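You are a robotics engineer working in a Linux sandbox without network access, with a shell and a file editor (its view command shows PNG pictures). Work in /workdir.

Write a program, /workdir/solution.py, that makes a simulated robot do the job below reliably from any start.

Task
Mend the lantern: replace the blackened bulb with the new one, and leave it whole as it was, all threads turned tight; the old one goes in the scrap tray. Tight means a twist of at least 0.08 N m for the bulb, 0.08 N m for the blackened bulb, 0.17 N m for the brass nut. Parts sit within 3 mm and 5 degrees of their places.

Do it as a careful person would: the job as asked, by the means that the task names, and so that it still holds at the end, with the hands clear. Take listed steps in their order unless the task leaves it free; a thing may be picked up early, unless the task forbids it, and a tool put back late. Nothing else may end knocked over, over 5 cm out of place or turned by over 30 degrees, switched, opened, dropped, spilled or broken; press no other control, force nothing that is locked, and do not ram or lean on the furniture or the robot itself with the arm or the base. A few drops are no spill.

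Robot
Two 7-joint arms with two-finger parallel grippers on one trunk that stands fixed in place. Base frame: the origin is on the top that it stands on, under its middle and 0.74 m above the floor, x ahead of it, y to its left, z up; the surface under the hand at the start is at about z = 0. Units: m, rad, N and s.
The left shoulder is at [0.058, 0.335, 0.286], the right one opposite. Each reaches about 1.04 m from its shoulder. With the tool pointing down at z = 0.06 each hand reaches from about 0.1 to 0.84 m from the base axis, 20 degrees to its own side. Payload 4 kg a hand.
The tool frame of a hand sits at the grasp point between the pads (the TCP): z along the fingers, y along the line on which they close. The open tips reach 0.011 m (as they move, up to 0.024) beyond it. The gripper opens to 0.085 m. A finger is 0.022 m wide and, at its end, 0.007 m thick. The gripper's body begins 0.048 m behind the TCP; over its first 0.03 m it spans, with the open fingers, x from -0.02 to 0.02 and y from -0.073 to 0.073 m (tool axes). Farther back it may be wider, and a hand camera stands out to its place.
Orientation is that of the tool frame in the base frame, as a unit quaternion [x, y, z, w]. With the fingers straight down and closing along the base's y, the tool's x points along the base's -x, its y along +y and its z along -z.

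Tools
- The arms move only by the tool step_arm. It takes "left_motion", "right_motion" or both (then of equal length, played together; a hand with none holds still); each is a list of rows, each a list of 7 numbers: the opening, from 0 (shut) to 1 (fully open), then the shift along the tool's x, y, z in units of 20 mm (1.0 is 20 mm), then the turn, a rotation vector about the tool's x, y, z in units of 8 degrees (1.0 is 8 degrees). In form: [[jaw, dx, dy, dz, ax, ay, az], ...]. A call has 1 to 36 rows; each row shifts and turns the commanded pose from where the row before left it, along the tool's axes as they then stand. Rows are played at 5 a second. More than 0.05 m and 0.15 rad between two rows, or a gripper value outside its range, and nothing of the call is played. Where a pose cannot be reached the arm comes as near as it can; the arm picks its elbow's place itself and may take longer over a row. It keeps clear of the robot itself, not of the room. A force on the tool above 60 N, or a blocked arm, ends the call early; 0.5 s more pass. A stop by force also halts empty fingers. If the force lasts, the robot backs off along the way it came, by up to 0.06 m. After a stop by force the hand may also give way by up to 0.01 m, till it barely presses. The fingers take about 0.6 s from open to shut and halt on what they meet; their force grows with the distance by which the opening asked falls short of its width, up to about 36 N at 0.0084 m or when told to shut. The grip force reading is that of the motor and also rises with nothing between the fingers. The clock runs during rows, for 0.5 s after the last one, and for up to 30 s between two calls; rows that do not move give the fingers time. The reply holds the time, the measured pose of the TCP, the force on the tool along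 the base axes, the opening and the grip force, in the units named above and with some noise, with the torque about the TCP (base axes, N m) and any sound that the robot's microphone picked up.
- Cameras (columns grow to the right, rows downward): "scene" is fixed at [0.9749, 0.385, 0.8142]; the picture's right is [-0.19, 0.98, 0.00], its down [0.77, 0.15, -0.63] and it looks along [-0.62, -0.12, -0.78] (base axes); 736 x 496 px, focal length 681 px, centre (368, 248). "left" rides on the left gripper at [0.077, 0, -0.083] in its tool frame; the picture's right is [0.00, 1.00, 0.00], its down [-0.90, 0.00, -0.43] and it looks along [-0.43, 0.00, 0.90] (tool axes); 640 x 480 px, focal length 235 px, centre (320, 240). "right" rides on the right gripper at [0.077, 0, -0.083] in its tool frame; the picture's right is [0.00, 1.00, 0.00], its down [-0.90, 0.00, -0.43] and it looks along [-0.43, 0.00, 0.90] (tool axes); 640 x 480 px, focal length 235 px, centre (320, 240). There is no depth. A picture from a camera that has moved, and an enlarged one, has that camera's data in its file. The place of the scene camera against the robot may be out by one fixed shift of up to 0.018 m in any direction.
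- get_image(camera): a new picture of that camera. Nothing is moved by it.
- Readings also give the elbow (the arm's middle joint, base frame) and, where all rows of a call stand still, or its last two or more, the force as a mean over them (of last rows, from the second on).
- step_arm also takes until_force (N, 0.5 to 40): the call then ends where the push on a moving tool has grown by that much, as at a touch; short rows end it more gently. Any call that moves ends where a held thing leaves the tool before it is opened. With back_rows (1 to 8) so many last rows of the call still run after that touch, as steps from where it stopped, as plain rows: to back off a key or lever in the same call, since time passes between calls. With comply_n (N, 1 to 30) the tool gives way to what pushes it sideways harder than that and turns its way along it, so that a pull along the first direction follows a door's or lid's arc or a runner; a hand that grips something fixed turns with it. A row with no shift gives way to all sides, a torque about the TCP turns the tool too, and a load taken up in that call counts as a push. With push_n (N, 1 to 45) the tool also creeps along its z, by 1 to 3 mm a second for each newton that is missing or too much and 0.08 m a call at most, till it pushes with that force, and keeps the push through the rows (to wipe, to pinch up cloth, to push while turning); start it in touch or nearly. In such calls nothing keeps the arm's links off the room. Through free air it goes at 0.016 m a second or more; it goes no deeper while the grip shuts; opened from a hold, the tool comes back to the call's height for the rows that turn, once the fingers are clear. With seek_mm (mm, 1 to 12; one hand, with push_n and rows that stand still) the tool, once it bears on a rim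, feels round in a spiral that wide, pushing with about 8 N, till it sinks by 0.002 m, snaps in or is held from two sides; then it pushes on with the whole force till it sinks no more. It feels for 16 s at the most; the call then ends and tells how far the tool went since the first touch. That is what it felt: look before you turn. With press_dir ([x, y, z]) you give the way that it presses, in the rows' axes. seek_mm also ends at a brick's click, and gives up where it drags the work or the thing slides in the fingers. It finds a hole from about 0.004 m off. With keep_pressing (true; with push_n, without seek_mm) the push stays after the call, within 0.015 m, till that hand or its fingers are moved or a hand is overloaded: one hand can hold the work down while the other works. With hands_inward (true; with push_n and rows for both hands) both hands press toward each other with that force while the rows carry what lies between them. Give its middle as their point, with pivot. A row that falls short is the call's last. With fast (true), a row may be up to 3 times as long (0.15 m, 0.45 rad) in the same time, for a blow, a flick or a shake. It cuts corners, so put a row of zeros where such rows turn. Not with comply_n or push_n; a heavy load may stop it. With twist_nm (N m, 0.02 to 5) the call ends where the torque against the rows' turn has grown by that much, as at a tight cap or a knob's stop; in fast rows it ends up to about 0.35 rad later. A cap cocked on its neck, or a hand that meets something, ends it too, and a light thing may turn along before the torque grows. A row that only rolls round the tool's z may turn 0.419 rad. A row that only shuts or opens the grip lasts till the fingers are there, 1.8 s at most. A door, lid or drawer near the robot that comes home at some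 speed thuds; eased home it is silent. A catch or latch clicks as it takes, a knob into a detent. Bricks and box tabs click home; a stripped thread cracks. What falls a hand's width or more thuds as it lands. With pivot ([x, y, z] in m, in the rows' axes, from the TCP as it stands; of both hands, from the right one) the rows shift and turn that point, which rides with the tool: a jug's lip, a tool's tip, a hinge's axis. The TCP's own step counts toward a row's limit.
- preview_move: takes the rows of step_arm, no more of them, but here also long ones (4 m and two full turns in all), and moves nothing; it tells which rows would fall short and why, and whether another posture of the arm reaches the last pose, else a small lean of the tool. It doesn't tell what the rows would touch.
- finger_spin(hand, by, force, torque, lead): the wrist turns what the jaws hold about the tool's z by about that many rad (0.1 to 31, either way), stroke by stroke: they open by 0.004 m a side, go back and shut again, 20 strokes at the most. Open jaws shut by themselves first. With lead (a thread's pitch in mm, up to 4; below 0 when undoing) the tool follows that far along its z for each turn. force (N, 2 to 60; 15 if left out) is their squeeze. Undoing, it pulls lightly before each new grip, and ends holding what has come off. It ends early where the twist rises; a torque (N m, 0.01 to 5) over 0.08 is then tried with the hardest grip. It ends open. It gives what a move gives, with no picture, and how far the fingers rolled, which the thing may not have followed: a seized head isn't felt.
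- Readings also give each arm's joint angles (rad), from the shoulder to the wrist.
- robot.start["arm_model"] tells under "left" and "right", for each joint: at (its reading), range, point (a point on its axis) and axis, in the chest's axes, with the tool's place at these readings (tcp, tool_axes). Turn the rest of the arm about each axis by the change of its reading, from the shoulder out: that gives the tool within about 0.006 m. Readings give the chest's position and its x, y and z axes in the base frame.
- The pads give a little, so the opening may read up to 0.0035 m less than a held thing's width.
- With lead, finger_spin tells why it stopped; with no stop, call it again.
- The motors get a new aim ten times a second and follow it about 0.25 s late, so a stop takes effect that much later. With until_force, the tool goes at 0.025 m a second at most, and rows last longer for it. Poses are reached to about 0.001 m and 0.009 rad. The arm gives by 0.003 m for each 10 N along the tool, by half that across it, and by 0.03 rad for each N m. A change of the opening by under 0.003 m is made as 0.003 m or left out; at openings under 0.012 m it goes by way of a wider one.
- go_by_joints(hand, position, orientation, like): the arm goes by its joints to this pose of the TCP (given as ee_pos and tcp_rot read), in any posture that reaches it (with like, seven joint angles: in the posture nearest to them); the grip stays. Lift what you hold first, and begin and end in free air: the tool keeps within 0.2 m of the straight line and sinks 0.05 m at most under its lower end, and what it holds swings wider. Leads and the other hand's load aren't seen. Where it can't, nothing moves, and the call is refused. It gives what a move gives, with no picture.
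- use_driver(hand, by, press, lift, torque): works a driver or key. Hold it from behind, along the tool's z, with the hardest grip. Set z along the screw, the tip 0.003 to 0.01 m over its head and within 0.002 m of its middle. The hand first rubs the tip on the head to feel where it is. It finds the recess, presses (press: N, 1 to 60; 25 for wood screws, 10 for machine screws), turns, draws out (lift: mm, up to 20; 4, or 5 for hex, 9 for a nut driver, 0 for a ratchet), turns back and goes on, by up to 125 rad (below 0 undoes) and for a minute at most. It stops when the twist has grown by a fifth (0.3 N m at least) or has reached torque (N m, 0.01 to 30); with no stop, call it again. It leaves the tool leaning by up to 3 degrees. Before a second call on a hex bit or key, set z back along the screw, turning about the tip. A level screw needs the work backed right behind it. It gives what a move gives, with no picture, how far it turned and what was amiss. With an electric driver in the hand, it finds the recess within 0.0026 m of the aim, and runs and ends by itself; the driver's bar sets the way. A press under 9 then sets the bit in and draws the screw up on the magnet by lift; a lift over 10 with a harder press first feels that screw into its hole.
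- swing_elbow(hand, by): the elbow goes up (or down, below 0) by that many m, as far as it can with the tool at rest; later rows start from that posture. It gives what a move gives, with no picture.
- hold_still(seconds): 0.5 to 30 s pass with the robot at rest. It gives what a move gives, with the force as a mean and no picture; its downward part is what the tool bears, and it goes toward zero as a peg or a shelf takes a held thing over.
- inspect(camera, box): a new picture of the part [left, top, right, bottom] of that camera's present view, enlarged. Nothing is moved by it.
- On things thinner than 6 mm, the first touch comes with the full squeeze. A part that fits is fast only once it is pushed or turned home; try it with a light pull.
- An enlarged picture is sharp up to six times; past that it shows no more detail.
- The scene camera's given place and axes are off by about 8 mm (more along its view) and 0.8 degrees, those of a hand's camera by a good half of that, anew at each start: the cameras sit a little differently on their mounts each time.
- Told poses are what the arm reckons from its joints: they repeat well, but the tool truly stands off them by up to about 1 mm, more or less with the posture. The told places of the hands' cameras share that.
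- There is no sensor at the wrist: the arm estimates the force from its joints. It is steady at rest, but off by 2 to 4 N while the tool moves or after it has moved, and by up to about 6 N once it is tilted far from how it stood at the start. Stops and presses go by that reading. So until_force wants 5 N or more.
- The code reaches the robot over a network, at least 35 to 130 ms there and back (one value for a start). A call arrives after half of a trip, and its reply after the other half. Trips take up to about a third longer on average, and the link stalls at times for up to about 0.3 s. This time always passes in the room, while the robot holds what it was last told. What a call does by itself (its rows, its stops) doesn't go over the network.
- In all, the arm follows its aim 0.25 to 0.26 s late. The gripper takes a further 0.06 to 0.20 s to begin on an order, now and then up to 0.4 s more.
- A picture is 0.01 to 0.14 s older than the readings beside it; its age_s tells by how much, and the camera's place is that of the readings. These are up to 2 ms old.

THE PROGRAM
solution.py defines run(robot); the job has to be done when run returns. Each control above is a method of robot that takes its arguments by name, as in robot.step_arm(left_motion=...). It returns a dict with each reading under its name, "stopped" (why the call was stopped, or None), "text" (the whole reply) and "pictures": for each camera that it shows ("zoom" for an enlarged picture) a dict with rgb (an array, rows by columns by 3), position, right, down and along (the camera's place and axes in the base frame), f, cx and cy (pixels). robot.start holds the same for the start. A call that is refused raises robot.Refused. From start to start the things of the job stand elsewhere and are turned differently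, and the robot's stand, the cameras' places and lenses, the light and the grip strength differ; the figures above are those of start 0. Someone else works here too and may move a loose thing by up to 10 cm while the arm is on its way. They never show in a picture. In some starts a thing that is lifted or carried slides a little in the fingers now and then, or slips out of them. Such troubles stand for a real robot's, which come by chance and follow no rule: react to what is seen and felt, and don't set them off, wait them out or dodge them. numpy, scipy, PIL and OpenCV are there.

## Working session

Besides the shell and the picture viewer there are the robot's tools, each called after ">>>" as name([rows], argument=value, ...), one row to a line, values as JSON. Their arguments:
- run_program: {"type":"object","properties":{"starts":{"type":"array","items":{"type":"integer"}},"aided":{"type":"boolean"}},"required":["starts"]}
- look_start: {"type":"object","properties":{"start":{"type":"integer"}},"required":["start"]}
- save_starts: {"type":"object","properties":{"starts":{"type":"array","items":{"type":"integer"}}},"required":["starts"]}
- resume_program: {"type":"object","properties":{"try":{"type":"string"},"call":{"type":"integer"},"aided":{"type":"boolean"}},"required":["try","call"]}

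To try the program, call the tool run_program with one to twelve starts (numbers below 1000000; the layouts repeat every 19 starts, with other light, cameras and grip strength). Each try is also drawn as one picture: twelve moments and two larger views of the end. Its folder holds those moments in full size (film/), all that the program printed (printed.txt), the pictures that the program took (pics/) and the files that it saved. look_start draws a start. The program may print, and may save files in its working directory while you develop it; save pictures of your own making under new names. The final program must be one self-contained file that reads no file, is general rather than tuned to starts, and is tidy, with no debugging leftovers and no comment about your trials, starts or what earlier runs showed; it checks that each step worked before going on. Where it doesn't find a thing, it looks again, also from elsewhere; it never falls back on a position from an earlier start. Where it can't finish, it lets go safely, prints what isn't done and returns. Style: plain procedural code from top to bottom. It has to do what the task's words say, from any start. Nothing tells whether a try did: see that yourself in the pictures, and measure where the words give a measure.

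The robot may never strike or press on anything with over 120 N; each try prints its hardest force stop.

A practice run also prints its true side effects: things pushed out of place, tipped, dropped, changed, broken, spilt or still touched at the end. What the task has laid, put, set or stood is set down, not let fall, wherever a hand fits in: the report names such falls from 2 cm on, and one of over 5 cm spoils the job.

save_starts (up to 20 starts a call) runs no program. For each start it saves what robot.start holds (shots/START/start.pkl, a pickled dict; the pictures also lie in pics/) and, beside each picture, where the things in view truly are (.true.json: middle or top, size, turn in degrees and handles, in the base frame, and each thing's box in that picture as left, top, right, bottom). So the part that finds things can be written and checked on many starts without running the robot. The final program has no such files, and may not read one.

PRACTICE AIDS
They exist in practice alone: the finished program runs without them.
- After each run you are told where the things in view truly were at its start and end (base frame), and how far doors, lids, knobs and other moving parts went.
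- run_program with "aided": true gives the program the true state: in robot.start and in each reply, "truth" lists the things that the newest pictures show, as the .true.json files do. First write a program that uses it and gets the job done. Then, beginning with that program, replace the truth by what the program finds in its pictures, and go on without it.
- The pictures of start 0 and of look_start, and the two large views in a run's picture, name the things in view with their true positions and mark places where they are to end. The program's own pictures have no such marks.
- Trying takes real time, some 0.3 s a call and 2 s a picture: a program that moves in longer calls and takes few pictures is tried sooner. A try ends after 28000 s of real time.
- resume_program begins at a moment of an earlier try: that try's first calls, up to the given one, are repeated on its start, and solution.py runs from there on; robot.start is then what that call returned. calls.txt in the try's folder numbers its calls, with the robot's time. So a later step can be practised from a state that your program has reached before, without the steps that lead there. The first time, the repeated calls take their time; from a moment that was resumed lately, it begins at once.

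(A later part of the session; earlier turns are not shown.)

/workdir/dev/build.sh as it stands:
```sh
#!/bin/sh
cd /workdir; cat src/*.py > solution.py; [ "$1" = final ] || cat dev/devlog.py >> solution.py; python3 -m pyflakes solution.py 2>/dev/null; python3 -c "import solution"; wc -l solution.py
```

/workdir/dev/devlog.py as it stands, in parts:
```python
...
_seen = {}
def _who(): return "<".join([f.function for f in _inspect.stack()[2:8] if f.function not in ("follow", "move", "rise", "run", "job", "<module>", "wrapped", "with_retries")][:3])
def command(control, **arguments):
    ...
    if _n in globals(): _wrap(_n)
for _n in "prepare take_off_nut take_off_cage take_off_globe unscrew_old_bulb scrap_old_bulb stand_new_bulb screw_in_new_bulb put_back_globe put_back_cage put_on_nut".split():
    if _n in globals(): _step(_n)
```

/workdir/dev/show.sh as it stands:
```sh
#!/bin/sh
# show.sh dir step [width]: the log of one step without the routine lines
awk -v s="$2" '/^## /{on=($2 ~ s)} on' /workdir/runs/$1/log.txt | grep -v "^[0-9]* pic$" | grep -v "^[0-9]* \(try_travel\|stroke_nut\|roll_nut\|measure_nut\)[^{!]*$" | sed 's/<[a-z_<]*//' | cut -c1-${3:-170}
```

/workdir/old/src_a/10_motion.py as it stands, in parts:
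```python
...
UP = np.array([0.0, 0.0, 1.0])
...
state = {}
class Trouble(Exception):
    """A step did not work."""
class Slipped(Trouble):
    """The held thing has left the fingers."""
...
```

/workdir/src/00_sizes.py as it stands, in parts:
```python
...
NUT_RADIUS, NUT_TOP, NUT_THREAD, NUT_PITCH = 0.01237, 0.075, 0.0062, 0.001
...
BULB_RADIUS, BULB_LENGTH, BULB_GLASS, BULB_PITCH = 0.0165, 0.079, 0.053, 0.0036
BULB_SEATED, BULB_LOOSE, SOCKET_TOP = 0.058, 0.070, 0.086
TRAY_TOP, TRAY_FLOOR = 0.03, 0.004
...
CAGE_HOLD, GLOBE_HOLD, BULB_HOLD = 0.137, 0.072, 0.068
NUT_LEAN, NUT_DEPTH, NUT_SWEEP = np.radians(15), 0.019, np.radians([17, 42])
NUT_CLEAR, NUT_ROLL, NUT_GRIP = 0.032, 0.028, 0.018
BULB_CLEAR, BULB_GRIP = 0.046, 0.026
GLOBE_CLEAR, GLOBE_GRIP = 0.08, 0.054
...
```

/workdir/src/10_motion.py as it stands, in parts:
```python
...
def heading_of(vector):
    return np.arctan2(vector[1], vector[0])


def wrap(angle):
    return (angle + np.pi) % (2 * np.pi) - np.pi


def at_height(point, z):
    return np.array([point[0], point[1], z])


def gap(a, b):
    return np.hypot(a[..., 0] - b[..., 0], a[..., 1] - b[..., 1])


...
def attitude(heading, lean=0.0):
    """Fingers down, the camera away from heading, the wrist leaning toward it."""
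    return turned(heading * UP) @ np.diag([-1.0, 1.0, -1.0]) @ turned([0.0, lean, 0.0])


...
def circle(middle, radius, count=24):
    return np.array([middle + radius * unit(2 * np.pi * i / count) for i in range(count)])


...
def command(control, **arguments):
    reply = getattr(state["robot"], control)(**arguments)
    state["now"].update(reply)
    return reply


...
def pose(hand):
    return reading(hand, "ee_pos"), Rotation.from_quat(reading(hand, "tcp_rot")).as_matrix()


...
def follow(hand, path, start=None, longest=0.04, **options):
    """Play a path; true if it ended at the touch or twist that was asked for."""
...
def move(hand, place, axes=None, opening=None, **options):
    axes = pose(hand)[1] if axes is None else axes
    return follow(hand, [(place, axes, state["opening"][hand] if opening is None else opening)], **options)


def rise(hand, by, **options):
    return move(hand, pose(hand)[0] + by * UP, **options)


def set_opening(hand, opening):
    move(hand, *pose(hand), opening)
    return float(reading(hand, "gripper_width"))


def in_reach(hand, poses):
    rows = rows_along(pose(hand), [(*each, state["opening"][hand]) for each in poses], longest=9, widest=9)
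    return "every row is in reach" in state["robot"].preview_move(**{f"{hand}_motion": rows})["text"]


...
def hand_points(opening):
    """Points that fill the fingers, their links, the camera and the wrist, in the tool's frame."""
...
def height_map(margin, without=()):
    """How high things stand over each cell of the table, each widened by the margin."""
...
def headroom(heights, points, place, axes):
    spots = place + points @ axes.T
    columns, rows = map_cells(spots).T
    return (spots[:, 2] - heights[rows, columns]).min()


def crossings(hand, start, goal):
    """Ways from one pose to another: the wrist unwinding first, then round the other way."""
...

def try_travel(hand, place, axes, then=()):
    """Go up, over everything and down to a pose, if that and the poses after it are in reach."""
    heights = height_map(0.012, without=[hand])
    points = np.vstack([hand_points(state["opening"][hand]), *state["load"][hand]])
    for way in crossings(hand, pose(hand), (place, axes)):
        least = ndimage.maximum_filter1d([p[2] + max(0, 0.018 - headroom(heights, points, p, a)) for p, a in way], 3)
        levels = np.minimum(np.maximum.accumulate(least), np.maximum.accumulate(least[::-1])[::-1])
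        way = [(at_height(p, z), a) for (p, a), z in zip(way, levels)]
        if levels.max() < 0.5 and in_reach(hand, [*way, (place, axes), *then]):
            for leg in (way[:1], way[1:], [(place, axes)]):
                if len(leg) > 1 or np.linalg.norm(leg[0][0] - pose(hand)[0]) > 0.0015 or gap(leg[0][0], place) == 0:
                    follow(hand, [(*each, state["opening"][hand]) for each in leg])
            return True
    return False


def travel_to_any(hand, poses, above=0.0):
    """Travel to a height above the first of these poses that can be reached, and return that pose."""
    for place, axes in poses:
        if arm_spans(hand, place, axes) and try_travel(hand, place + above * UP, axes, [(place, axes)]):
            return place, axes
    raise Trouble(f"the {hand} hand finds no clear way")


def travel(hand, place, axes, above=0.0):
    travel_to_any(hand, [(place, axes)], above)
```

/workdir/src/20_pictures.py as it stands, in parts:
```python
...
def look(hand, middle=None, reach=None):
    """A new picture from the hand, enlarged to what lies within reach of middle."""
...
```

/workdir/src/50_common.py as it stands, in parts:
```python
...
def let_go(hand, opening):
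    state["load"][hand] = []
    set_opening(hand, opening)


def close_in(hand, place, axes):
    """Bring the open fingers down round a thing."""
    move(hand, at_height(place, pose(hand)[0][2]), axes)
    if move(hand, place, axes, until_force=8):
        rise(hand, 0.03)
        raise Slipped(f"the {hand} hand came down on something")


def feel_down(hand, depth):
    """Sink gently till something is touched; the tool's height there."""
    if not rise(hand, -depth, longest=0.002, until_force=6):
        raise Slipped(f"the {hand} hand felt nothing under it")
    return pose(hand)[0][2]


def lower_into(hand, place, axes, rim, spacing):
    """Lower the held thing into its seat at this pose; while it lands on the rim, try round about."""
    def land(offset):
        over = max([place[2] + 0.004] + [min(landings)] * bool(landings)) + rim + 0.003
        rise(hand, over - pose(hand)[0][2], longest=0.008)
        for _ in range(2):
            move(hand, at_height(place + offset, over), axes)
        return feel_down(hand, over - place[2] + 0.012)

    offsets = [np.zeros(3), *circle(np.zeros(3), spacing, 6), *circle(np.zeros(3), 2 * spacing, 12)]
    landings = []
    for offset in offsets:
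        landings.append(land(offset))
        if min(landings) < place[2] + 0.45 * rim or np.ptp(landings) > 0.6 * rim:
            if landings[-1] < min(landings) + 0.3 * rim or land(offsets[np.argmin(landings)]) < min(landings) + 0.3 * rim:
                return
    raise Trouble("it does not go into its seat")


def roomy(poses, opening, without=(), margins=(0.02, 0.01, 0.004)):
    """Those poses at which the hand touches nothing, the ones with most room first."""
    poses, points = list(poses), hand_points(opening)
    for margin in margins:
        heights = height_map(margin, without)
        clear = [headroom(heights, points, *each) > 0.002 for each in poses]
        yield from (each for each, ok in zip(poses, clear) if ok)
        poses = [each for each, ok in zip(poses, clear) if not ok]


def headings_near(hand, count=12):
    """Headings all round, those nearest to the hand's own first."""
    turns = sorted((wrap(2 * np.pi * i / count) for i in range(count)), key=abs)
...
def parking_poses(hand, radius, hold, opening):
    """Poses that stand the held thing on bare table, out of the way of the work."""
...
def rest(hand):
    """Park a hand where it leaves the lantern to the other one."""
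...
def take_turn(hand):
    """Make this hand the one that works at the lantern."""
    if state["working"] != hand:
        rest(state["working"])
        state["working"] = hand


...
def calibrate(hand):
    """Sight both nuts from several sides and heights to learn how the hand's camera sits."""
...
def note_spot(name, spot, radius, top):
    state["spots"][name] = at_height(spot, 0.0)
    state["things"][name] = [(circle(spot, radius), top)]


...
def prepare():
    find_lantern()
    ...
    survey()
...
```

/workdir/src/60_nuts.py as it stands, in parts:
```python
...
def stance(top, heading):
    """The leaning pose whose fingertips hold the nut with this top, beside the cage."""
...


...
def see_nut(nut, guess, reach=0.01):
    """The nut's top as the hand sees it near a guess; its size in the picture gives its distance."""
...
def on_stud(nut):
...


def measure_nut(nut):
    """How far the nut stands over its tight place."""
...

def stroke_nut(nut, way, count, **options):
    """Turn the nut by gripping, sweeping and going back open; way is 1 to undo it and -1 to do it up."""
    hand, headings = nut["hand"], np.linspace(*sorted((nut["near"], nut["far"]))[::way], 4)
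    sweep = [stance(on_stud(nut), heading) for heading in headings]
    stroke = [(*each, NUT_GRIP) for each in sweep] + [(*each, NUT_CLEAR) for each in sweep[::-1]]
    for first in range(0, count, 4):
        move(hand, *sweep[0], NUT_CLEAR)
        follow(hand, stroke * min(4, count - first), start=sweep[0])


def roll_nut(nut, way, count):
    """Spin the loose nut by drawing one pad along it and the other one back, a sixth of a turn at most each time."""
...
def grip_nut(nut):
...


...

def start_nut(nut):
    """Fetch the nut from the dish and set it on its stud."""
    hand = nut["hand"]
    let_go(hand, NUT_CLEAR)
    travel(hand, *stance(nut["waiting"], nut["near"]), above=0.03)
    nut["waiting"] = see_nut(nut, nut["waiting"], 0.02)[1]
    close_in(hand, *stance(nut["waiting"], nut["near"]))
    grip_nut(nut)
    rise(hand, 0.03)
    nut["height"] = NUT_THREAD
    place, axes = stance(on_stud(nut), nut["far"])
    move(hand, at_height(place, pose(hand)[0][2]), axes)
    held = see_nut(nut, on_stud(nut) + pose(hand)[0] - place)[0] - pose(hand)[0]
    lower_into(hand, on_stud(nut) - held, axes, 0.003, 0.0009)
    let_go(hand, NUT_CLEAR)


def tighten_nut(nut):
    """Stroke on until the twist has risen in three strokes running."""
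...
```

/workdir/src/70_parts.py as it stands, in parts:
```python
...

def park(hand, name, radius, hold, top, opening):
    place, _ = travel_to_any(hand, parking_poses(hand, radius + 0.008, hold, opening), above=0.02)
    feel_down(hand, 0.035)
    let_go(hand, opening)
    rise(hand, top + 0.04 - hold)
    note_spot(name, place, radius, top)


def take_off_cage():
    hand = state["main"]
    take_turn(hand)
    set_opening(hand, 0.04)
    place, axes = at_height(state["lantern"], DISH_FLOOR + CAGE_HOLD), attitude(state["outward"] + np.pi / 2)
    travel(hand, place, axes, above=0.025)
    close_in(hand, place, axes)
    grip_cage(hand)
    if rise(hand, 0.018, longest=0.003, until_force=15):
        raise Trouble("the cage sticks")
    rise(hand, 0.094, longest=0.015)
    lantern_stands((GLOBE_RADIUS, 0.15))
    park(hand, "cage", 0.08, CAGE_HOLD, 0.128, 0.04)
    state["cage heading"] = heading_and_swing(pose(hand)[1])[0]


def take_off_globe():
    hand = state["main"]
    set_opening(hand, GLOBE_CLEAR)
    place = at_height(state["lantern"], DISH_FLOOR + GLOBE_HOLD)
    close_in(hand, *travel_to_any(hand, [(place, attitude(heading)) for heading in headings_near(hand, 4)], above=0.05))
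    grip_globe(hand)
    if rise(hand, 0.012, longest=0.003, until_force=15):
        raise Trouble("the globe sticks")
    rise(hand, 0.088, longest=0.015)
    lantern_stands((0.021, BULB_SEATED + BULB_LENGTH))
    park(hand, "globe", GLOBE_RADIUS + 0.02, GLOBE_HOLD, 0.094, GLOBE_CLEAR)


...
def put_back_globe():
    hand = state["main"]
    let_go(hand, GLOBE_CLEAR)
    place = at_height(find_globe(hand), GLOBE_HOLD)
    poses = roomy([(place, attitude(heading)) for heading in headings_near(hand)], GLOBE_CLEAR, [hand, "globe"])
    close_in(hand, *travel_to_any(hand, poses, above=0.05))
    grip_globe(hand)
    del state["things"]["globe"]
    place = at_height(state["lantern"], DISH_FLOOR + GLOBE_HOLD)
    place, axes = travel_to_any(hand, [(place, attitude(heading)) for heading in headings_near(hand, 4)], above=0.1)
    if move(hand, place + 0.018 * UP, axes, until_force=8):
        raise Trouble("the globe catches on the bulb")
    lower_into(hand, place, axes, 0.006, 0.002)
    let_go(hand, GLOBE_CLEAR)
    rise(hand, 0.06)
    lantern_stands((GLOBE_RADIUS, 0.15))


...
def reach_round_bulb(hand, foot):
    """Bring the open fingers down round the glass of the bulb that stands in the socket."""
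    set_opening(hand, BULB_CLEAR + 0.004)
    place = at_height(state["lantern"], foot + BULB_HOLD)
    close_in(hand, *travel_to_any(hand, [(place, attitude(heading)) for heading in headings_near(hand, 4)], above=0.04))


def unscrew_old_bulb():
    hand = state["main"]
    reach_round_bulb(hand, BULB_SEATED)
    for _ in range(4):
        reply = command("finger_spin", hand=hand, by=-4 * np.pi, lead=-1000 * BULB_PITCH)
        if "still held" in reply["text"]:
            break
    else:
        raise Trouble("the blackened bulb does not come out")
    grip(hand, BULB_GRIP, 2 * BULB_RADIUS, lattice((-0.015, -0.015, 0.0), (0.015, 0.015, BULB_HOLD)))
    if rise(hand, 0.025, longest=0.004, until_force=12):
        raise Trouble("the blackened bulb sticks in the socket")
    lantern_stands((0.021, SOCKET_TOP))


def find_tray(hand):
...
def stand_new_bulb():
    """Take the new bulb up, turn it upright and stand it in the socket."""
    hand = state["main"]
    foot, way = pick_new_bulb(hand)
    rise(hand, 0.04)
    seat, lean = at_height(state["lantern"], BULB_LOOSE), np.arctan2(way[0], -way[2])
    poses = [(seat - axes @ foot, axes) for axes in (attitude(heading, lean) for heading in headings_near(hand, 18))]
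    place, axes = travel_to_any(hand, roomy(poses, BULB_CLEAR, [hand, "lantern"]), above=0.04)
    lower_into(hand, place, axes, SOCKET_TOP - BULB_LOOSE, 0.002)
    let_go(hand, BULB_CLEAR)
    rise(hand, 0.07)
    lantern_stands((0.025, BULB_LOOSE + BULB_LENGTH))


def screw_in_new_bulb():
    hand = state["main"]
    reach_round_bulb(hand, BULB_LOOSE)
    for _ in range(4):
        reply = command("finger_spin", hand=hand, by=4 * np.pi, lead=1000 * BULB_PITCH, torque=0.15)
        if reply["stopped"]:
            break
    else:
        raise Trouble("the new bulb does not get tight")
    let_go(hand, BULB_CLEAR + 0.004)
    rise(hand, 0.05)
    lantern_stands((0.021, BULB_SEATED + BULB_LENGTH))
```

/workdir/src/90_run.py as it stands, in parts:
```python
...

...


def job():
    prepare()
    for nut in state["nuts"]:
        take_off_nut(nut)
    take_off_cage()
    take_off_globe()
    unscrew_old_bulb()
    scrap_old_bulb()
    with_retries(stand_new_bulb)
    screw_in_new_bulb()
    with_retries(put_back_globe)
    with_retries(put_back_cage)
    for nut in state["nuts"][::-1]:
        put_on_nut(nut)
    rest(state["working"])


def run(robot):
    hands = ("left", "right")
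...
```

```bash
cd /workdir; tail -22 runs/014_start2/log.txt | cut -c1-170; echo; tail -16 runs/014_start5/log.txt | cut -c1-200; echo; tail -12 runs/014_start0/log.txt | cut -c1-170; echo; dev/show.sh 014_start6 "scrap|stand" 200;  dev/show.sh 014_start9 "unscrew|scrap|stand" 200
```

```text
42 pic
44 try_travel<survey<prepare r t41 480.9 -623.9 349.7 y45 l0 F[-3  0 -2] M0.10 w85.3/0
45 try_travel<survey<prepare r t42 482.4 -621.9 349.8 y45 l0 F[-2 -3 -1] M0.25 w85.3/0
46 pic
  = plan_nut {'hand': 'left', 'stud': array([ 0.2015, -0.3435,  0.075 ]), 'near': np.float64(2.0608847552970255), 'far': np.float64(1.6245524422984432), 'waiting': array(
  = plan_nut {'hand': 'right', 'stud': array([ 0.295 , -0.4368,  0.075 ]), 'near': np.float64(-1.0807078982927665), 'far': np.float64(-1.5170402112913488), 'waiting': arr
## take_off_nut at call 46 t42
48 try_travel<travel_to_any<rest r t45 450.0 -718.3 344.7 y90 l0 F[2 0 1] M0.30 w85.3/0
49 try_travel<travel_to_any<rest r t45 449.0 -719.0 339.1 y90 l0 F[0 0 0] M0.18 w85.3/0
51 try_travel<calibrate<take_off_nut l t48 213.6 -259.2 342.7 y45 l0 F[0 0 0] M0.02 w85.3/0
52 try_travel<calibrate<take_off_nut l t49 214.0 -259.2 341.3 y45 l0 F[-1  0 -1] M0.04 w85.3/0
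53 pic
54 no reach try_travel<calibrate<take_off_nut [ 0.2281 -0.3132  0.225 ] y45 top 0.341
55 no reach try_travel<calibrate<take_off_nut [ 0.2281 -0.3132  0.225 ] y45 top 0.341
56 no reach try_travel<calibrate<take_off_nut [ 0.2281 -0.3132  0.225 ] y-225 top 0.341
57 no reach try_travel<calibrate<take_off_nut [ 0.2281 -0.3132  0.225 ] y-225 top 0.341
58 no reach try_travel<calibrate<take_off_nut [ 0.2281 -0.3132  0.225 ] y-135 top 0.341
59 no reach try_travel<calibrate<take_off_nut [ 0.2281 -0.3132  0.225 ] y-135 top 0.341
61 try_travel<calibrate<take_off_nut l t55 214.5 -259.7 339.5 y-135 l0 F[0 0 0] M0.01 w85.3/0
62 try_travel<calibrate<take_off_nut l t56 215.1 -259.8 339.3 y-135 l0 F[-1  0  0] M0.10 w85.3/0
63 pic
  RAISE take_off_nut Trouble('the left camera does not see the nuts well enough') ['wrapped', 'take_off_nut', 'calibrate']

187 stroke_nut<take_off_nut r t352 295.1 -439.8 92.5 y-87 l15 F[0 0 0] M0.05 w31.6/0
188 stroke_nut<take_off_nut r t362 294.8 -440.1 92.4 y-87 l15 F[ 0  0 -1] M0.03 w32.3/0 {nut1 [ 294 -436   72] y-17 t0 hand[-1.2 -0.5 20.8]}
189 stroke_nut<take_off_nut r t363 294.4 -440.3 93.5 y-87 l15 F[0 1 0] M0.08 w32.3/0
190 stroke_nut<take_off_nut r t373 294.0 -440.3 93.6 y-87 l15 F[2 0 0] M0.10 w32.0/0 {nut1 [ 294 -436   72] y79 t0 hand[-1.5  0.2 22. ]}
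191 stroke_nut<take_off_nut r t374 294.1 -440.4 93.3 y-87 l15 F[2 0 0] M0.12 w32.0/0
192 stroke_nut<take_off_nut r t384 293.8 -441.2 92.3 y-87 l15 F[2 0 0] M0.10 w31.6/0 {nut1 [ 294 -436   73] y178 t0 hand[-0.   0.5 20. ]}
193 stroke_nut<take_off_nut r t385 294.6 -439.9 93.7 y-86 l15 F[1 0 0] M0.16 w31.6/0
194 stroke_nut<take_off_nut r t395 295.3 -440.4 93.1 y-87 l15 F[ 0  2 -1] M0.14 w31.6/0 {nut1 [ 294 -436   73] y-88 t0 hand[-0.9 -1.1 20.6]}
195 stroke_nut<take_off_nut r t396 293.9 -440.4 93.2 y-87 l15 F[ 1  1 -2] M0.04 w31.6/0
196 stroke_nut<take_off_nut r t406 293.9 -440.2 93.3 y-87 l15 F[0 1 0] M0.06 w32.0/0 {nut1 [ 294 -435   73] y8 t0 hand[-0.2  0.4 21. ]}
197 comes_off<take_off_nut r t406 294.5 -440.4 93.2 y-87 l15 F[ 0  1 -1] M0.08 w32.0/0
198 set_opening<grip<grip_nut r t408 294.5 -440.4 93.2 y-87 l15 F[0 0 0] M0.06 w24.8/43
199 comes_off<take_off_nut r t410 294.3 -440.7 98.8 y-87 l15 F[ 0  0 -1] M0.08 w24.8/0 {nut1 [ 294 -436   73] y9 t0 hand[-2.1 -0.1 26.1]}
  = comes_off True
200 take_off_nut r t411 295.1 -440.5 114.7 y-87 l15 F[ 2  2 -2] M0.26 w17.7/0 !row 1 (right hand): the held thing left the tool
  RAISE take_off_nut Slipped('the right hand lost what it held') ['take_off_nut', 'rise', 'move', 'follow']

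203 close_in<reach_round_bulb<unscrew_old_bulb l t420 389.7 247.2 126.2 y-45 l0 F[0 1 0] M-0.04 w50.5/0
204 unscrew_old_bulb<_run_code l t489 388.3 247.9 133.8 y-45 l1 F[0 0 0] M0.20 w47.9/0 !fingers rolled: -12.566|strokes: 5 {old [389 247 105] y45 t0 hand[-0.8 -0.1 28.8]}
205 unscrew_old_bulb<_run_code l t527 388.2 248.5 142.7 y25 l1 F[ 0  1 -1] M0.04 w32.3/36 !fingers rolled: -7.505|strokes: 3|stopped: it has come off its thread and is st
206 set_opening<grip<unscrew_old_bulb l t528 388.2 248.5 142.7 y25 l1 F[ 0  1 -1] M0.05 w32.3/22
207 unscrew_old_bulb l t530 388.6 248.6 168.0 y25 l1 F[-1  0 -1] M-0.14 w32.3/22 {old [389 248 139] y115 t1 hand[ 0.1 -0.4 29. ]}
## scrap_old_bulb at call 207 t530
209 try_travel<travel_to_any<look_from_above l t532 388.3 248.5 171.8 y25 l1 F[ 0  0 -1] M-0.01 w32.3/22 {old [389 248 143] y115 t1 hand[-0.2 -0.5 28.8]}
210 try_travel<travel_to_any<look_from_above l t539 584.2 490.9 194.4 y103 l0 F[-1  0  0] M-0.14 w32.3/22 {old [584 491 165] y-167 t1 hand[-0.2  0.2 29.4]}
211 try_travel<travel_to_any<look_from_above l t542 638.5 557.9 199.2 y25 l0 F[-1  0 -1] M0.16 w32.3/23 {old [638 558 170] y115 t1 hand[ 0.3  0.3 29.2]}
212 try_travel<travel_to_any<look_from_above l t543 640.8 556.6 201.3 y25 l0 F[ 0  1 -1] M-0.11 w32.3/22 {old [641 556 172] y115 t1 hand[-0.  -0.6 29.3]}
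213 pic
  RAISE scrap_old_bulb Trouble('the left hand finds no clear way') ['wrapped', 'scrap_old_bulb', 'travel_to_any']

## scrap_old_bulb at call 219 t574
221 try_travel l t576 388.7 247.6 173.2 y26 l1 F[ 0  0 -2] M0.06 w32.3/27 {old [389 248 144] y-156 t0 hand[-0.6  0.6 29.2]}
222 try_travel l t583 542.3 439.5 194.1 y104 l0 F[-1  0 -1] M-0.03 w32.3/28 {old [542 440 165] y-77 t1 hand[-0.7 -0.  29.1]}
223 try_travel l t586 585.1 493.0 199.5 y26 l0 F[-2 -1  0] M0.04 w32.3/28 {old [586 493 170] y-156 t1 hand[-0.8 -0.3 29.5]}
224 try_travel l t587 587.3 491.6 200.1 y25 l0 F[-2 -1  0] M0.08 w32.3/27 {old [587 492 170] y-156 t1 hand[-0.1  0.5 30.1]}
227 try_travel l t595 528.3 437.5 98.2 y-60 l62 F[0 1 1] M0.18 w32.3/27 {old [515 460  83] y108 t62 hand[-1.2 -0.2 30.2]}
228 try_travel l t596 527.6 437.7 61.9 y-60 l62 F[0 0 0] M0.01 w32.3/27 {old [514 460  47] y108 t62 hand[-1.  -0.6 30.1]}
229 scrap_old_bulb l t598 528.3 436.4 43.3 y-60 l62 F[-1  0  2] M0.11 w32.3/27 !row 7 (left hand): force {old [515 459  29] y104 t67 hand[-0.4 -0.1 29.9]}
230 set_opening l t599 527.1 436.9 43.5 y-60 l62 F[0 0 1] M0.16 w46.1/0 {old [518 453  21] y26 t91 hand[-11.2   0.2  26.9]}
231 scrap_old_bulb l t600 527.6 436.8 104.0 y-60 l62 F[0 2 0] M0.21 w46.1/0
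## stand_new_bulb at call 231 t600
232 set_opening l t601 527.7 437.1 103.6 y-60 l62 F[0 2 0] M0.16 w46.1/0
  = find_bulb ([0.6225 0.2118 0.0165], -0.19285)
246 close_in l t615 624.7 210.7 70.8 y169 l20 F[0 1 1] M0.27 w46.1/0
247 close_in l t617 624.1 211.8 29.9 y169 l20 F[-2  0  1] M0.22 w46.1/0
248 set_opening l t618 624.1 211.8 30.0 y169 l20 F[-2  0  1] M0.20 w32.3/26 {bulb [610 215  16] y-99 t91 hand[-8.7 -0.4 18.1]}
  = pick_new_bulb ([-0.046   0.      0.0314], [ 0.9374 -0.     -0.3482])
249 stand_new_bulb l t619 623.9 212.1 70.2 y169 l20 F[-1  0 -1] M0.01 w32.3/26 {bulb [610 215  57] y-99 t91 hand[-8.7 -0.1 17.3]}
250 no reach try_travel [0.3774 0.2409 0.1241] y-151 top 0.164
252 try_travel l t621 624.6 212.3 74.6 y169 l20 F[ 0  0 -1] M-0.06 w32.3/26 {bulb [611 215  61] y-99 t91 hand[-8.3  0.  17.6]}
253 try_travel l t628 401.4 237.0 164.2 y-120 l61 F[ 0  0 -1] M0.17 w32.3/26 {bulb [416 238 145] y-115 t31 hand[-12.3   0.1  20.8]}
254 try_travel l t631 377.3 238.9 165.1 y-151 l70 F[ 1  1 -1] M-0.06 w32.3/26 {bulb [390 246 146] y-124 t4 hand[-12.8  -0.2  20.3]}
255 try_travel l t632 377.8 241.7 163.3 y-152 l70 F[ 1  1 -2] M0.06 w32.3/25 {bulb [391 249 144] y-124 t4 hand[-12.9   0.2  20.8]}
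## unscrew_old_bulb at call 244 t498
245 set_opening r t500 629.0 -411.5 133.0 y45 l0 F[ 0 -1  2] M-0.10 w50.4/0
250 close_in r t506 249.8 -388.5 165.7 y45 l0 F[0 0 1] M0.03 w50.4/0
251 close_in r t508 248.0 -389.6 125.9 y45 l0 F[ 1 -1  1] M0.18 w50.4/0
252 unscrew_old_bulb r t570 248.3 -389.2 133.0 y-135 l0 F[-1  1  1] M-0.07 w48.0/0 !fingers rolled: -12.566|strokes: 5 {old [ 247 -389  105] y-45 t0 hand[-0.6 -1.1 28. ]}
253 unscrew_old_bulb r t598 248.0 -388.9 142.0 y65 l0 F[0 0 0] M-0.18 w32.3/45 !fingers rolled: -6.632|strokes: 3|stopped: it has come off its thread and is still held {old [ 248 -389  114] y-25 t0 ha
254 set_opening r t600 247.9 -388.9 141.9 y65 l0 F[0 0 0] M-0.18 w32.3/28 {old [ 247 -389  114] y-25 t0 hand[ 0.3  0.8 27.9]}
255 unscrew_old_bulb r t602 248.2 -388.5 166.7 y65 l0 F[0 1 1] M-0.21 w32.3/27 {old [ 248 -389  138] y-25 t0 hand[ 0.4  0.  28.7]}
## scrap_old_bulb at call 255 t602
257 try_travel r t603 247.7 -388.6 172.2 y65 l0 F[-1  0  1] M-0.16 w32.3/28 {old [ 248 -389  144] y-25 t0 hand[ 0.1 -0.4 28.2]}
258 try_travel r t610 485.5 -466.5 194.3 y143 l0 F[0 0 1] M-0.07 w32.3/28 {old [ 485 -467  166] y53 t1 hand[-0.2  0.7 28.3]}
259 try_travel r t613 550.6 -488.2 200.4 y65 l0 F[-1  0  2] M-0.08 w32.3/28 {old [ 550 -488  172] y-25 t1 hand[-0.   0.6 28.4]}
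260 try_travel r t614 550.0 -489.6 199.7 y65 l0 F[0 0 1] M-0.06 w32.3/28 {old [ 549 -489  171] y-25 t0 hand[ 0.   1.3 28.7]}
263 try_travel r t618 494.7 -565.2 102.3 y-160 l62 F[-2  4  3] M-0.56 w32.3/28 {old [ 518 -556   89] y110 t62 hand[-0.1 -0.5 28.4]}
264 try_travel r t620 493.5 -565.2 60.4 y-160 l62 F[-3  3  5] M-0.54 w32.3/28 {old [ 517 -556   48] y110 t62 hand[ 0.8 -0.6 28.1]}
265 scrap_old_bulb r t622 494.9 -565.8 43.7 y-160 l62 F[-5  3  8] M-0.62 w32.3/28 {old [ 518 -556   31] y110 t63 hand[ 0.3 -1.3 28.1]}
266 set_opening r t623 494.9 -565.9 43.6 y-160 l62 F[-4  3  4] M-0.63 w46.1/0 {old [ 504 -559   21] y109 t91 hand[-15.   -3.4  20.1]}
267 scrap_old_bulb r t624 494.9 -565.3 101.6 y-160 l62 F[-4  5  3] M-1.07 w46.1/0
## stand_new_bulb at call 267 t624
268 set_opening r t625 495.0 -565.3 101.4 y-160 l62 F[-3  5  3] M-0.93 w46.1/0
  = find_bulb ([ 0.2182 -0.5703  0.0165], 0.85780)
282 close_in r t636 220.3 -572.6 71.2 y-130 l14 F[0 0 0] M0.00 w46.1/0
283 close_in r t638 219.5 -572.4 31.1 y-130 l14 F[ 1 -1  1] M0.03 w46.1/0
284 set_opening r t640 219.4 -572.4 31.1 y-130 l14 F[ 0 -1  1] M0.02 w32.8/26 {bulb [ 211 -577   16] y-41 t91 hand[-6.1 -0.6 16.8]}
  = pick_new_bulb ([-0.0483  0.      0.0237], [ 0.9843 -0.     -0.1767])
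285 stand_new_bulb r t641 219.3 -572.4 71.7 y-130 l14 F[-1 -2 -1] M-0.09 w32.8/27 {bulb [ 211 -578   57] y-41 t90 hand[-6.9 -0.  16.4]}
287 try_travel r t642 219.2 -572.4 79.0 y-130 l14 F[-1 -1  0] M-0.27 w32.8/26 {bulb [ 211 -578   64] y-41 t91 hand[-6.7  0.1 16.7]}
288 try_travel r t645 239.5 -400.2 161.4 y-130 l80 F[-2  6  4] M-0.85 w32.8/26 {bulb [ 249 -388  152] y-94 t0 hand[-6.6 -0.7 16.8]}
289 try_travel r t646 239.3 -399.9 162.2 y-130 l80 F[-2  4  3] M-0.79 w32.8/27 {bulb [ 248 -388  153] y-93 t1 hand[-6.4 -0.9 16.1]}
```

```bash
cd /workdir; cat > dev/ed.py <<'E'
def sub(p,a,b):
    p='/workdir/src/'+p; s=open(p).read(); assert s.count(a)==1,(p,a[:60],s.count(a)); open(p,'w').write(s.replace(a,b))
def fn(p,name,new):
    import re
    p='/workdir/src/'+p; s=open(p).read()
    m=re.search(r'^def %s\(.*?(?=^(def |# -----)|\Z)'%name,s,re.S|re.M); assert m,name
    new=new.strip('\n'); open(p,'w').write(s[:m.start()]+(new+'\n\n\n' if new else '')+s[m.end():])
E
python3 - <<'E'
import sys; sys.path.insert(0,'dev'); from ed import *
fn('10_motion.py','try_travel','''
def try_travel(hand, place, axes, then=()):
    """Go up, over everything and down to a pose, if that and the poses after it are in reach."""
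    heights = height_map(0.012, without=[hand])
    points = np.vstack([hand_points(state["opening"][hand]), *state["load"][hand]])
    for way in crossings(hand, pose(hand), (place, axes)):
        least = ndimage.maximum_filter1d([p[2] + 0.018 - headroom(heights, points, p, a) for p, a in way], 3)
        least = np.minimum(np.maximum.accumulate(least), np.maximum.accumulate(least[::-1])[::-1])
        way = [(at_height(p, max(p[2], z)), a) for (p, a), z in zip(way, least)]
        if least.max() < 0.5 and in_reach(hand, [*way, (place, axes), *then]):
            if way[0][0][2] > pose(hand)[0][2] + 0.002:
                move(hand, *way[0])
            follow(hand, [(*each, state["opening"][hand]) for each in way[1:]])
            if way[-1][0][2] > place[2] + 0.002:
                move(hand, place, axes)
            return True
    return False
''')
fn('50_common.py','lower_into','''
def lower_into(hand, place, axes, rim, spacing):
    """Lower the held thing into its seat at this pose; while it lands on the rim, try round about."""
    def land(offset):
        over = min(landings, default=place[2] + 0.006) + rim + 0.003
        rise(hand, over - pose(hand)[0][2], longest=0.005)
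        for _ in range(3):
            if gap(pose(hand)[0], place + offset) > 0.0003:
                move(hand, at_height(place + offset, over), axes)
        return feel_down(hand, over - place[2] + 0.012)

    offsets = [np.zeros(3), *circle(np.zeros(3), spacing, 6), *circle(np.zeros(3), 2 * spacing, 12)]
    landings = []
    for offset in offsets:
        landings.append(land(offset))
        if min(landings) < place[2] + 0.45 * rim or np.ptp(landings) > 0.6 * rim:
            if landings[-1] < min(landings) + 0.3 * rim or land(offsets[np.argmin(landings)]) < min(landings) + 0.3 * rim:
                return
    raise Trouble("it does not go into its seat")


def with_retries(step, *arguments):
    """Do a step, and begin it anew each time that a grip fails."""
    for _ in range(4):
        try:
            return step(*arguments)
        except Slipped as slip:
            print(f"Trying again: {slip}.")
            command("hold_still", seconds=1.0)
    raise Trouble("a grip fails again and again")
''')
fn('90_run.py','with_retries','')
fn('90_run.py','job','''
def job():
    prepare()
    for nut in state["nuts"]:
        undo_nut(nut)
        with_retries(park_nut, nut)
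    with_retries(take_off_cage)
    with_retries(take_off_globe)
    with_retries(scrap_old_bulb)
    with_retries(stand_new_bulb)
    screw_in_new_bulb()
    with_retries(put_back_globe)
    with_retries(put_back_cage)
    for nut in state["nuts"][::-1]:
        with_retries(start_nut, nut)
        do_up_nut(nut)
    rest(state["working"])
''')
fn('60_nuts.py','comes_off','''
def is_free(nut):
    """Pull lightly at the nut, and let it down again."""
    hand, (place, axes) = nut["hand"], stance(on_stud(nut), nut["far"])
    move(hand, place, axes, NUT_CLEAR)
    grip_nut(nut)
    start = pose(hand)[0]
    free = not rise(hand, 0.005, longest=0.0013, until_force=8) and pose(hand)[0][2] > start[2] + 0.003
    if not free:
        let_go(hand, NUT_CLEAR)
    return free
''')
fn('60_nuts.py','take_off_nut','''
def undo_nut(nut):
    """Turn the nut off its thread; it ends in the fingers, just over its stud."""
    hand = nut["hand"]
    take_turn(hand)
    if not state["mount"][hand].any():
        nut["stud"] = min(calibrate(hand), key=lambda top: gap(top, nut["stud"]))
    set_opening(hand, NUT_CLEAR)
    travel(hand, *stance(nut["stud"], nut["far"]), above=0.03)
    close_in(hand, *stance(see_nut(nut, nut["stud"])[1], nut["far"]))
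    _, nut["stud"], nut["radius"] = see_nut(nut, nut["stud"])
    stroke_nut(nut, 1, 4)
    for _ in range(4):
        if measure_nut(nut) > NUT_THREAD - 0.002:
            break
        roll_nut(nut, 1, int(5.5 * (NUT_THREAD - 0.001 - nut["height"]) / NUT_PITCH))
    for _ in range(12):
        stroke_nut(nut, 1, int(np.clip(16 * (NUT_THREAD - measure_nut(nut)) / NUT_PITCH + 2, 4, 32)))
        try:
            if is_free(nut):
                nut.update(held=True, lying=on_stud(nut))
                return
        except Slipped:
            let_go(hand, NUT_CLEAR)
    raise Trouble("a nut does not come off")


def stance_at(nut, top):
    """A stance for the nut anywhere on the dish, with the camera beside the cage's knob."""
    headings = heading_of(top - state["lantern"]) + np.radians([21, -21])
    return stance(top, min(headings, key=lambda heading: abs(wrap(heading - (nut["near"] + nut["far"]) / 2))))


def fetch_nut(nut):
    """Find the loose nut where it was last, or near there, and take hold of it."""
    hand = nut["hand"]
    let_go(hand, NUT_CLEAR)
    for above, reach in ((0.03, 0.02), (0.09, 0.06)):
        travel(hand, *stance_at(nut, nut["lying"]), above=above)
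        try:
            nut["lying"] = see_nut(nut, nut["lying"], reach)[0]
            break
        except Slipped:
            continue
    travel(hand, *stance_at(nut, nut["lying"]), above=0.02)
    nut["lying"] = see_nut(nut, nut["lying"])[0]
    close_in(hand, *stance_at(nut, nut["lying"]))
    grip_nut(nut)


def carry_nut(nut, place, axes):
    """Take the held nut over the stud and the knob to a height above a pose."""
    hand = nut["hand"]
    over = stance(nut["stud"] + (NUT_THREAD + 0.014) * UP, 0.0)[0][2]
    try:
        rise(hand, over - pose(hand)[0][2], longest=0.008)
        move(hand, at_height(place, over), axes)
    finally:
        nut["lying"] = at_height(pose(hand)[0] + NUT_DEPTH * pose(hand)[1][:, 2], NUT_TOP)


def park_nut(nut):
    hand = nut["hand"]
    if not nut.pop("held", False):
        fetch_nut(nut)
    carry_nut(nut, *stance_at(nut, nut["waiting"]))
    rise(hand, -0.01)
    feel_down(hand, 0.022)
    let_go(hand, NUT_CLEAR)
    rise(hand, 0.03)
    nut["lying"] = see_nut(nut, nut["waiting"])[0]
''')
fn('60_nuts.py','start_nut','''
def start_nut(nut):
    """Fetch the nut from the dish and set it on its stud."""
    hand = nut["hand"]
    take_turn(hand)
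    fetch_nut(nut)
    nut["height"] = NUT_THREAD
    place, axes = stance(on_stud(nut), nut["far"])
    carry_nut(nut, place, axes)
    held = see_nut(nut, on_stud(nut) + pose(hand)[0] - place)[0] - pose(hand)[0]
    lower_into(hand, on_stud(nut) - held, axes, 0.003, 0.0009)
    let_go(hand, NUT_CLEAR)
    for _ in range(4):
        stroke_nut(nut, -1, 12)
        if measure_nut(nut) < NUT_THREAD - 0.001:
            return
    raise Slipped("a nut does not take its thread")
''')
fn('60_nuts.py','put_on_nut','''
def do_up_nut(nut):
    for _ in range(5):
        roll_nut(nut, -1, int(7 * nut["height"] / NUT_PITCH) + 2)
        if measure_nut(nut) < 0.0005:
            break
    tighten_nut(nut)
    if measure_nut(nut) > 0.001:
        raise Trouble("a nut jams above its seat")
    rise(nut["hand"], 0.04)
''')
sub('60_nuts.py','def stroke_nut(nut, way, count, **options):','def stroke_nut(nut, way, count):')
fn('70_parts.py','park','''
def park(hand, name, radius, hold, top, opening):
    """Stand the held thing on the table; if it slips out over the table, it is left to be found there."""
    try:
        travel_to_any(hand, parking_poses(hand, radius + 0.008, hold, opening), above=0.02)
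        feel_down(hand, 0.035)
    except Slipped:
        if gap(pose(hand)[0], state["lantern"]) < 0.06:
            raise
    let_go(hand, opening)
    rise(hand, max(0.0, top + 0.04 - pose(hand)[0][2]))
    note_spot(name, pose(hand)[0], radius, top)
''')
sub('70_parts.py','''    take_turn(hand)
    set_opening(hand, 0.04)''','''    take_turn(hand)
    let_go(hand, 0.04)''')
sub('70_parts.py','''    set_opening(hand, GLOBE_CLEAR)
    place = at_height(state["lantern"]''','''    let_go(hand, GLOBE_CLEAR)
    place = at_height(state["lantern"]''')
sub('70_parts.py','    set_opening(hand, BULB_CLEAR + 0.004)\n','    let_go(hand, BULB_CLEAR + 0.004)\n')
sub('70_parts.py','''def unscrew_old_bulb():
    hand = state["main"]
''','''def unscrew_old_bulb(hand):
''')
fn('70_parts.py','scrap_old_bulb','''
def tray_poses():
    """Poses that hold the bulb aslant with its foot on the floor of the tray."""
    corners = state["tray"]
    length = heading_of(max(corners[1] - corners[0], corners[2] - corners[1], key=np.linalg.norm))
    for lean in np.radians([54, 42]):
        middle = at_height(corners.mean(0), TRAY_FLOOR + BULB_LENGTH / 2 * np.cos(lean) + 0.005 * np.sin(lean))
        for turn in np.radians([0, 180, 22, -22, 158, 202, 45, -45, 135, 225, 70, -70, 110, 250]):
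            axes = attitude(length + turn, lean)
            yield middle - (BULB_HOLD - BULB_LENGTH / 2) * axes[:, 2], axes


def scrap_old_bulb():
    hand = state["main"]
    unscrew_old_bulb(hand)
    find_tray(hand)
    place, _ = travel_to_any(hand, roomy(tray_poses(), BULB_CLEAR, [hand, "coloured"]), above=0.02)
    move(hand, place, longest=0.003, until_force=6)
    let_go(hand, BULB_CLEAR)
    rise(hand, 0.06)
''')
sub('70_parts.py','''    lower_into(hand, place, axes, SOCKET_TOP''','''    look(hand, seat + 0.04 * UP, 0.05)
    lower_into(hand, place, axes, SOCKET_TOP''')
s=open('dev/devlog.py').read()
s=s.replace("comes_off","is_free").replace(" plan_nut","").replace("take_off_nut","undo_nut park_nut").replace("unscrew_old_bulb ","").replace("put_on_nut","start_nut do_up_nut")
open('dev/devlog.py','w').write(s)
E
dev/build.sh; rm -f log.txt
```

```text
1328 solution.py
```

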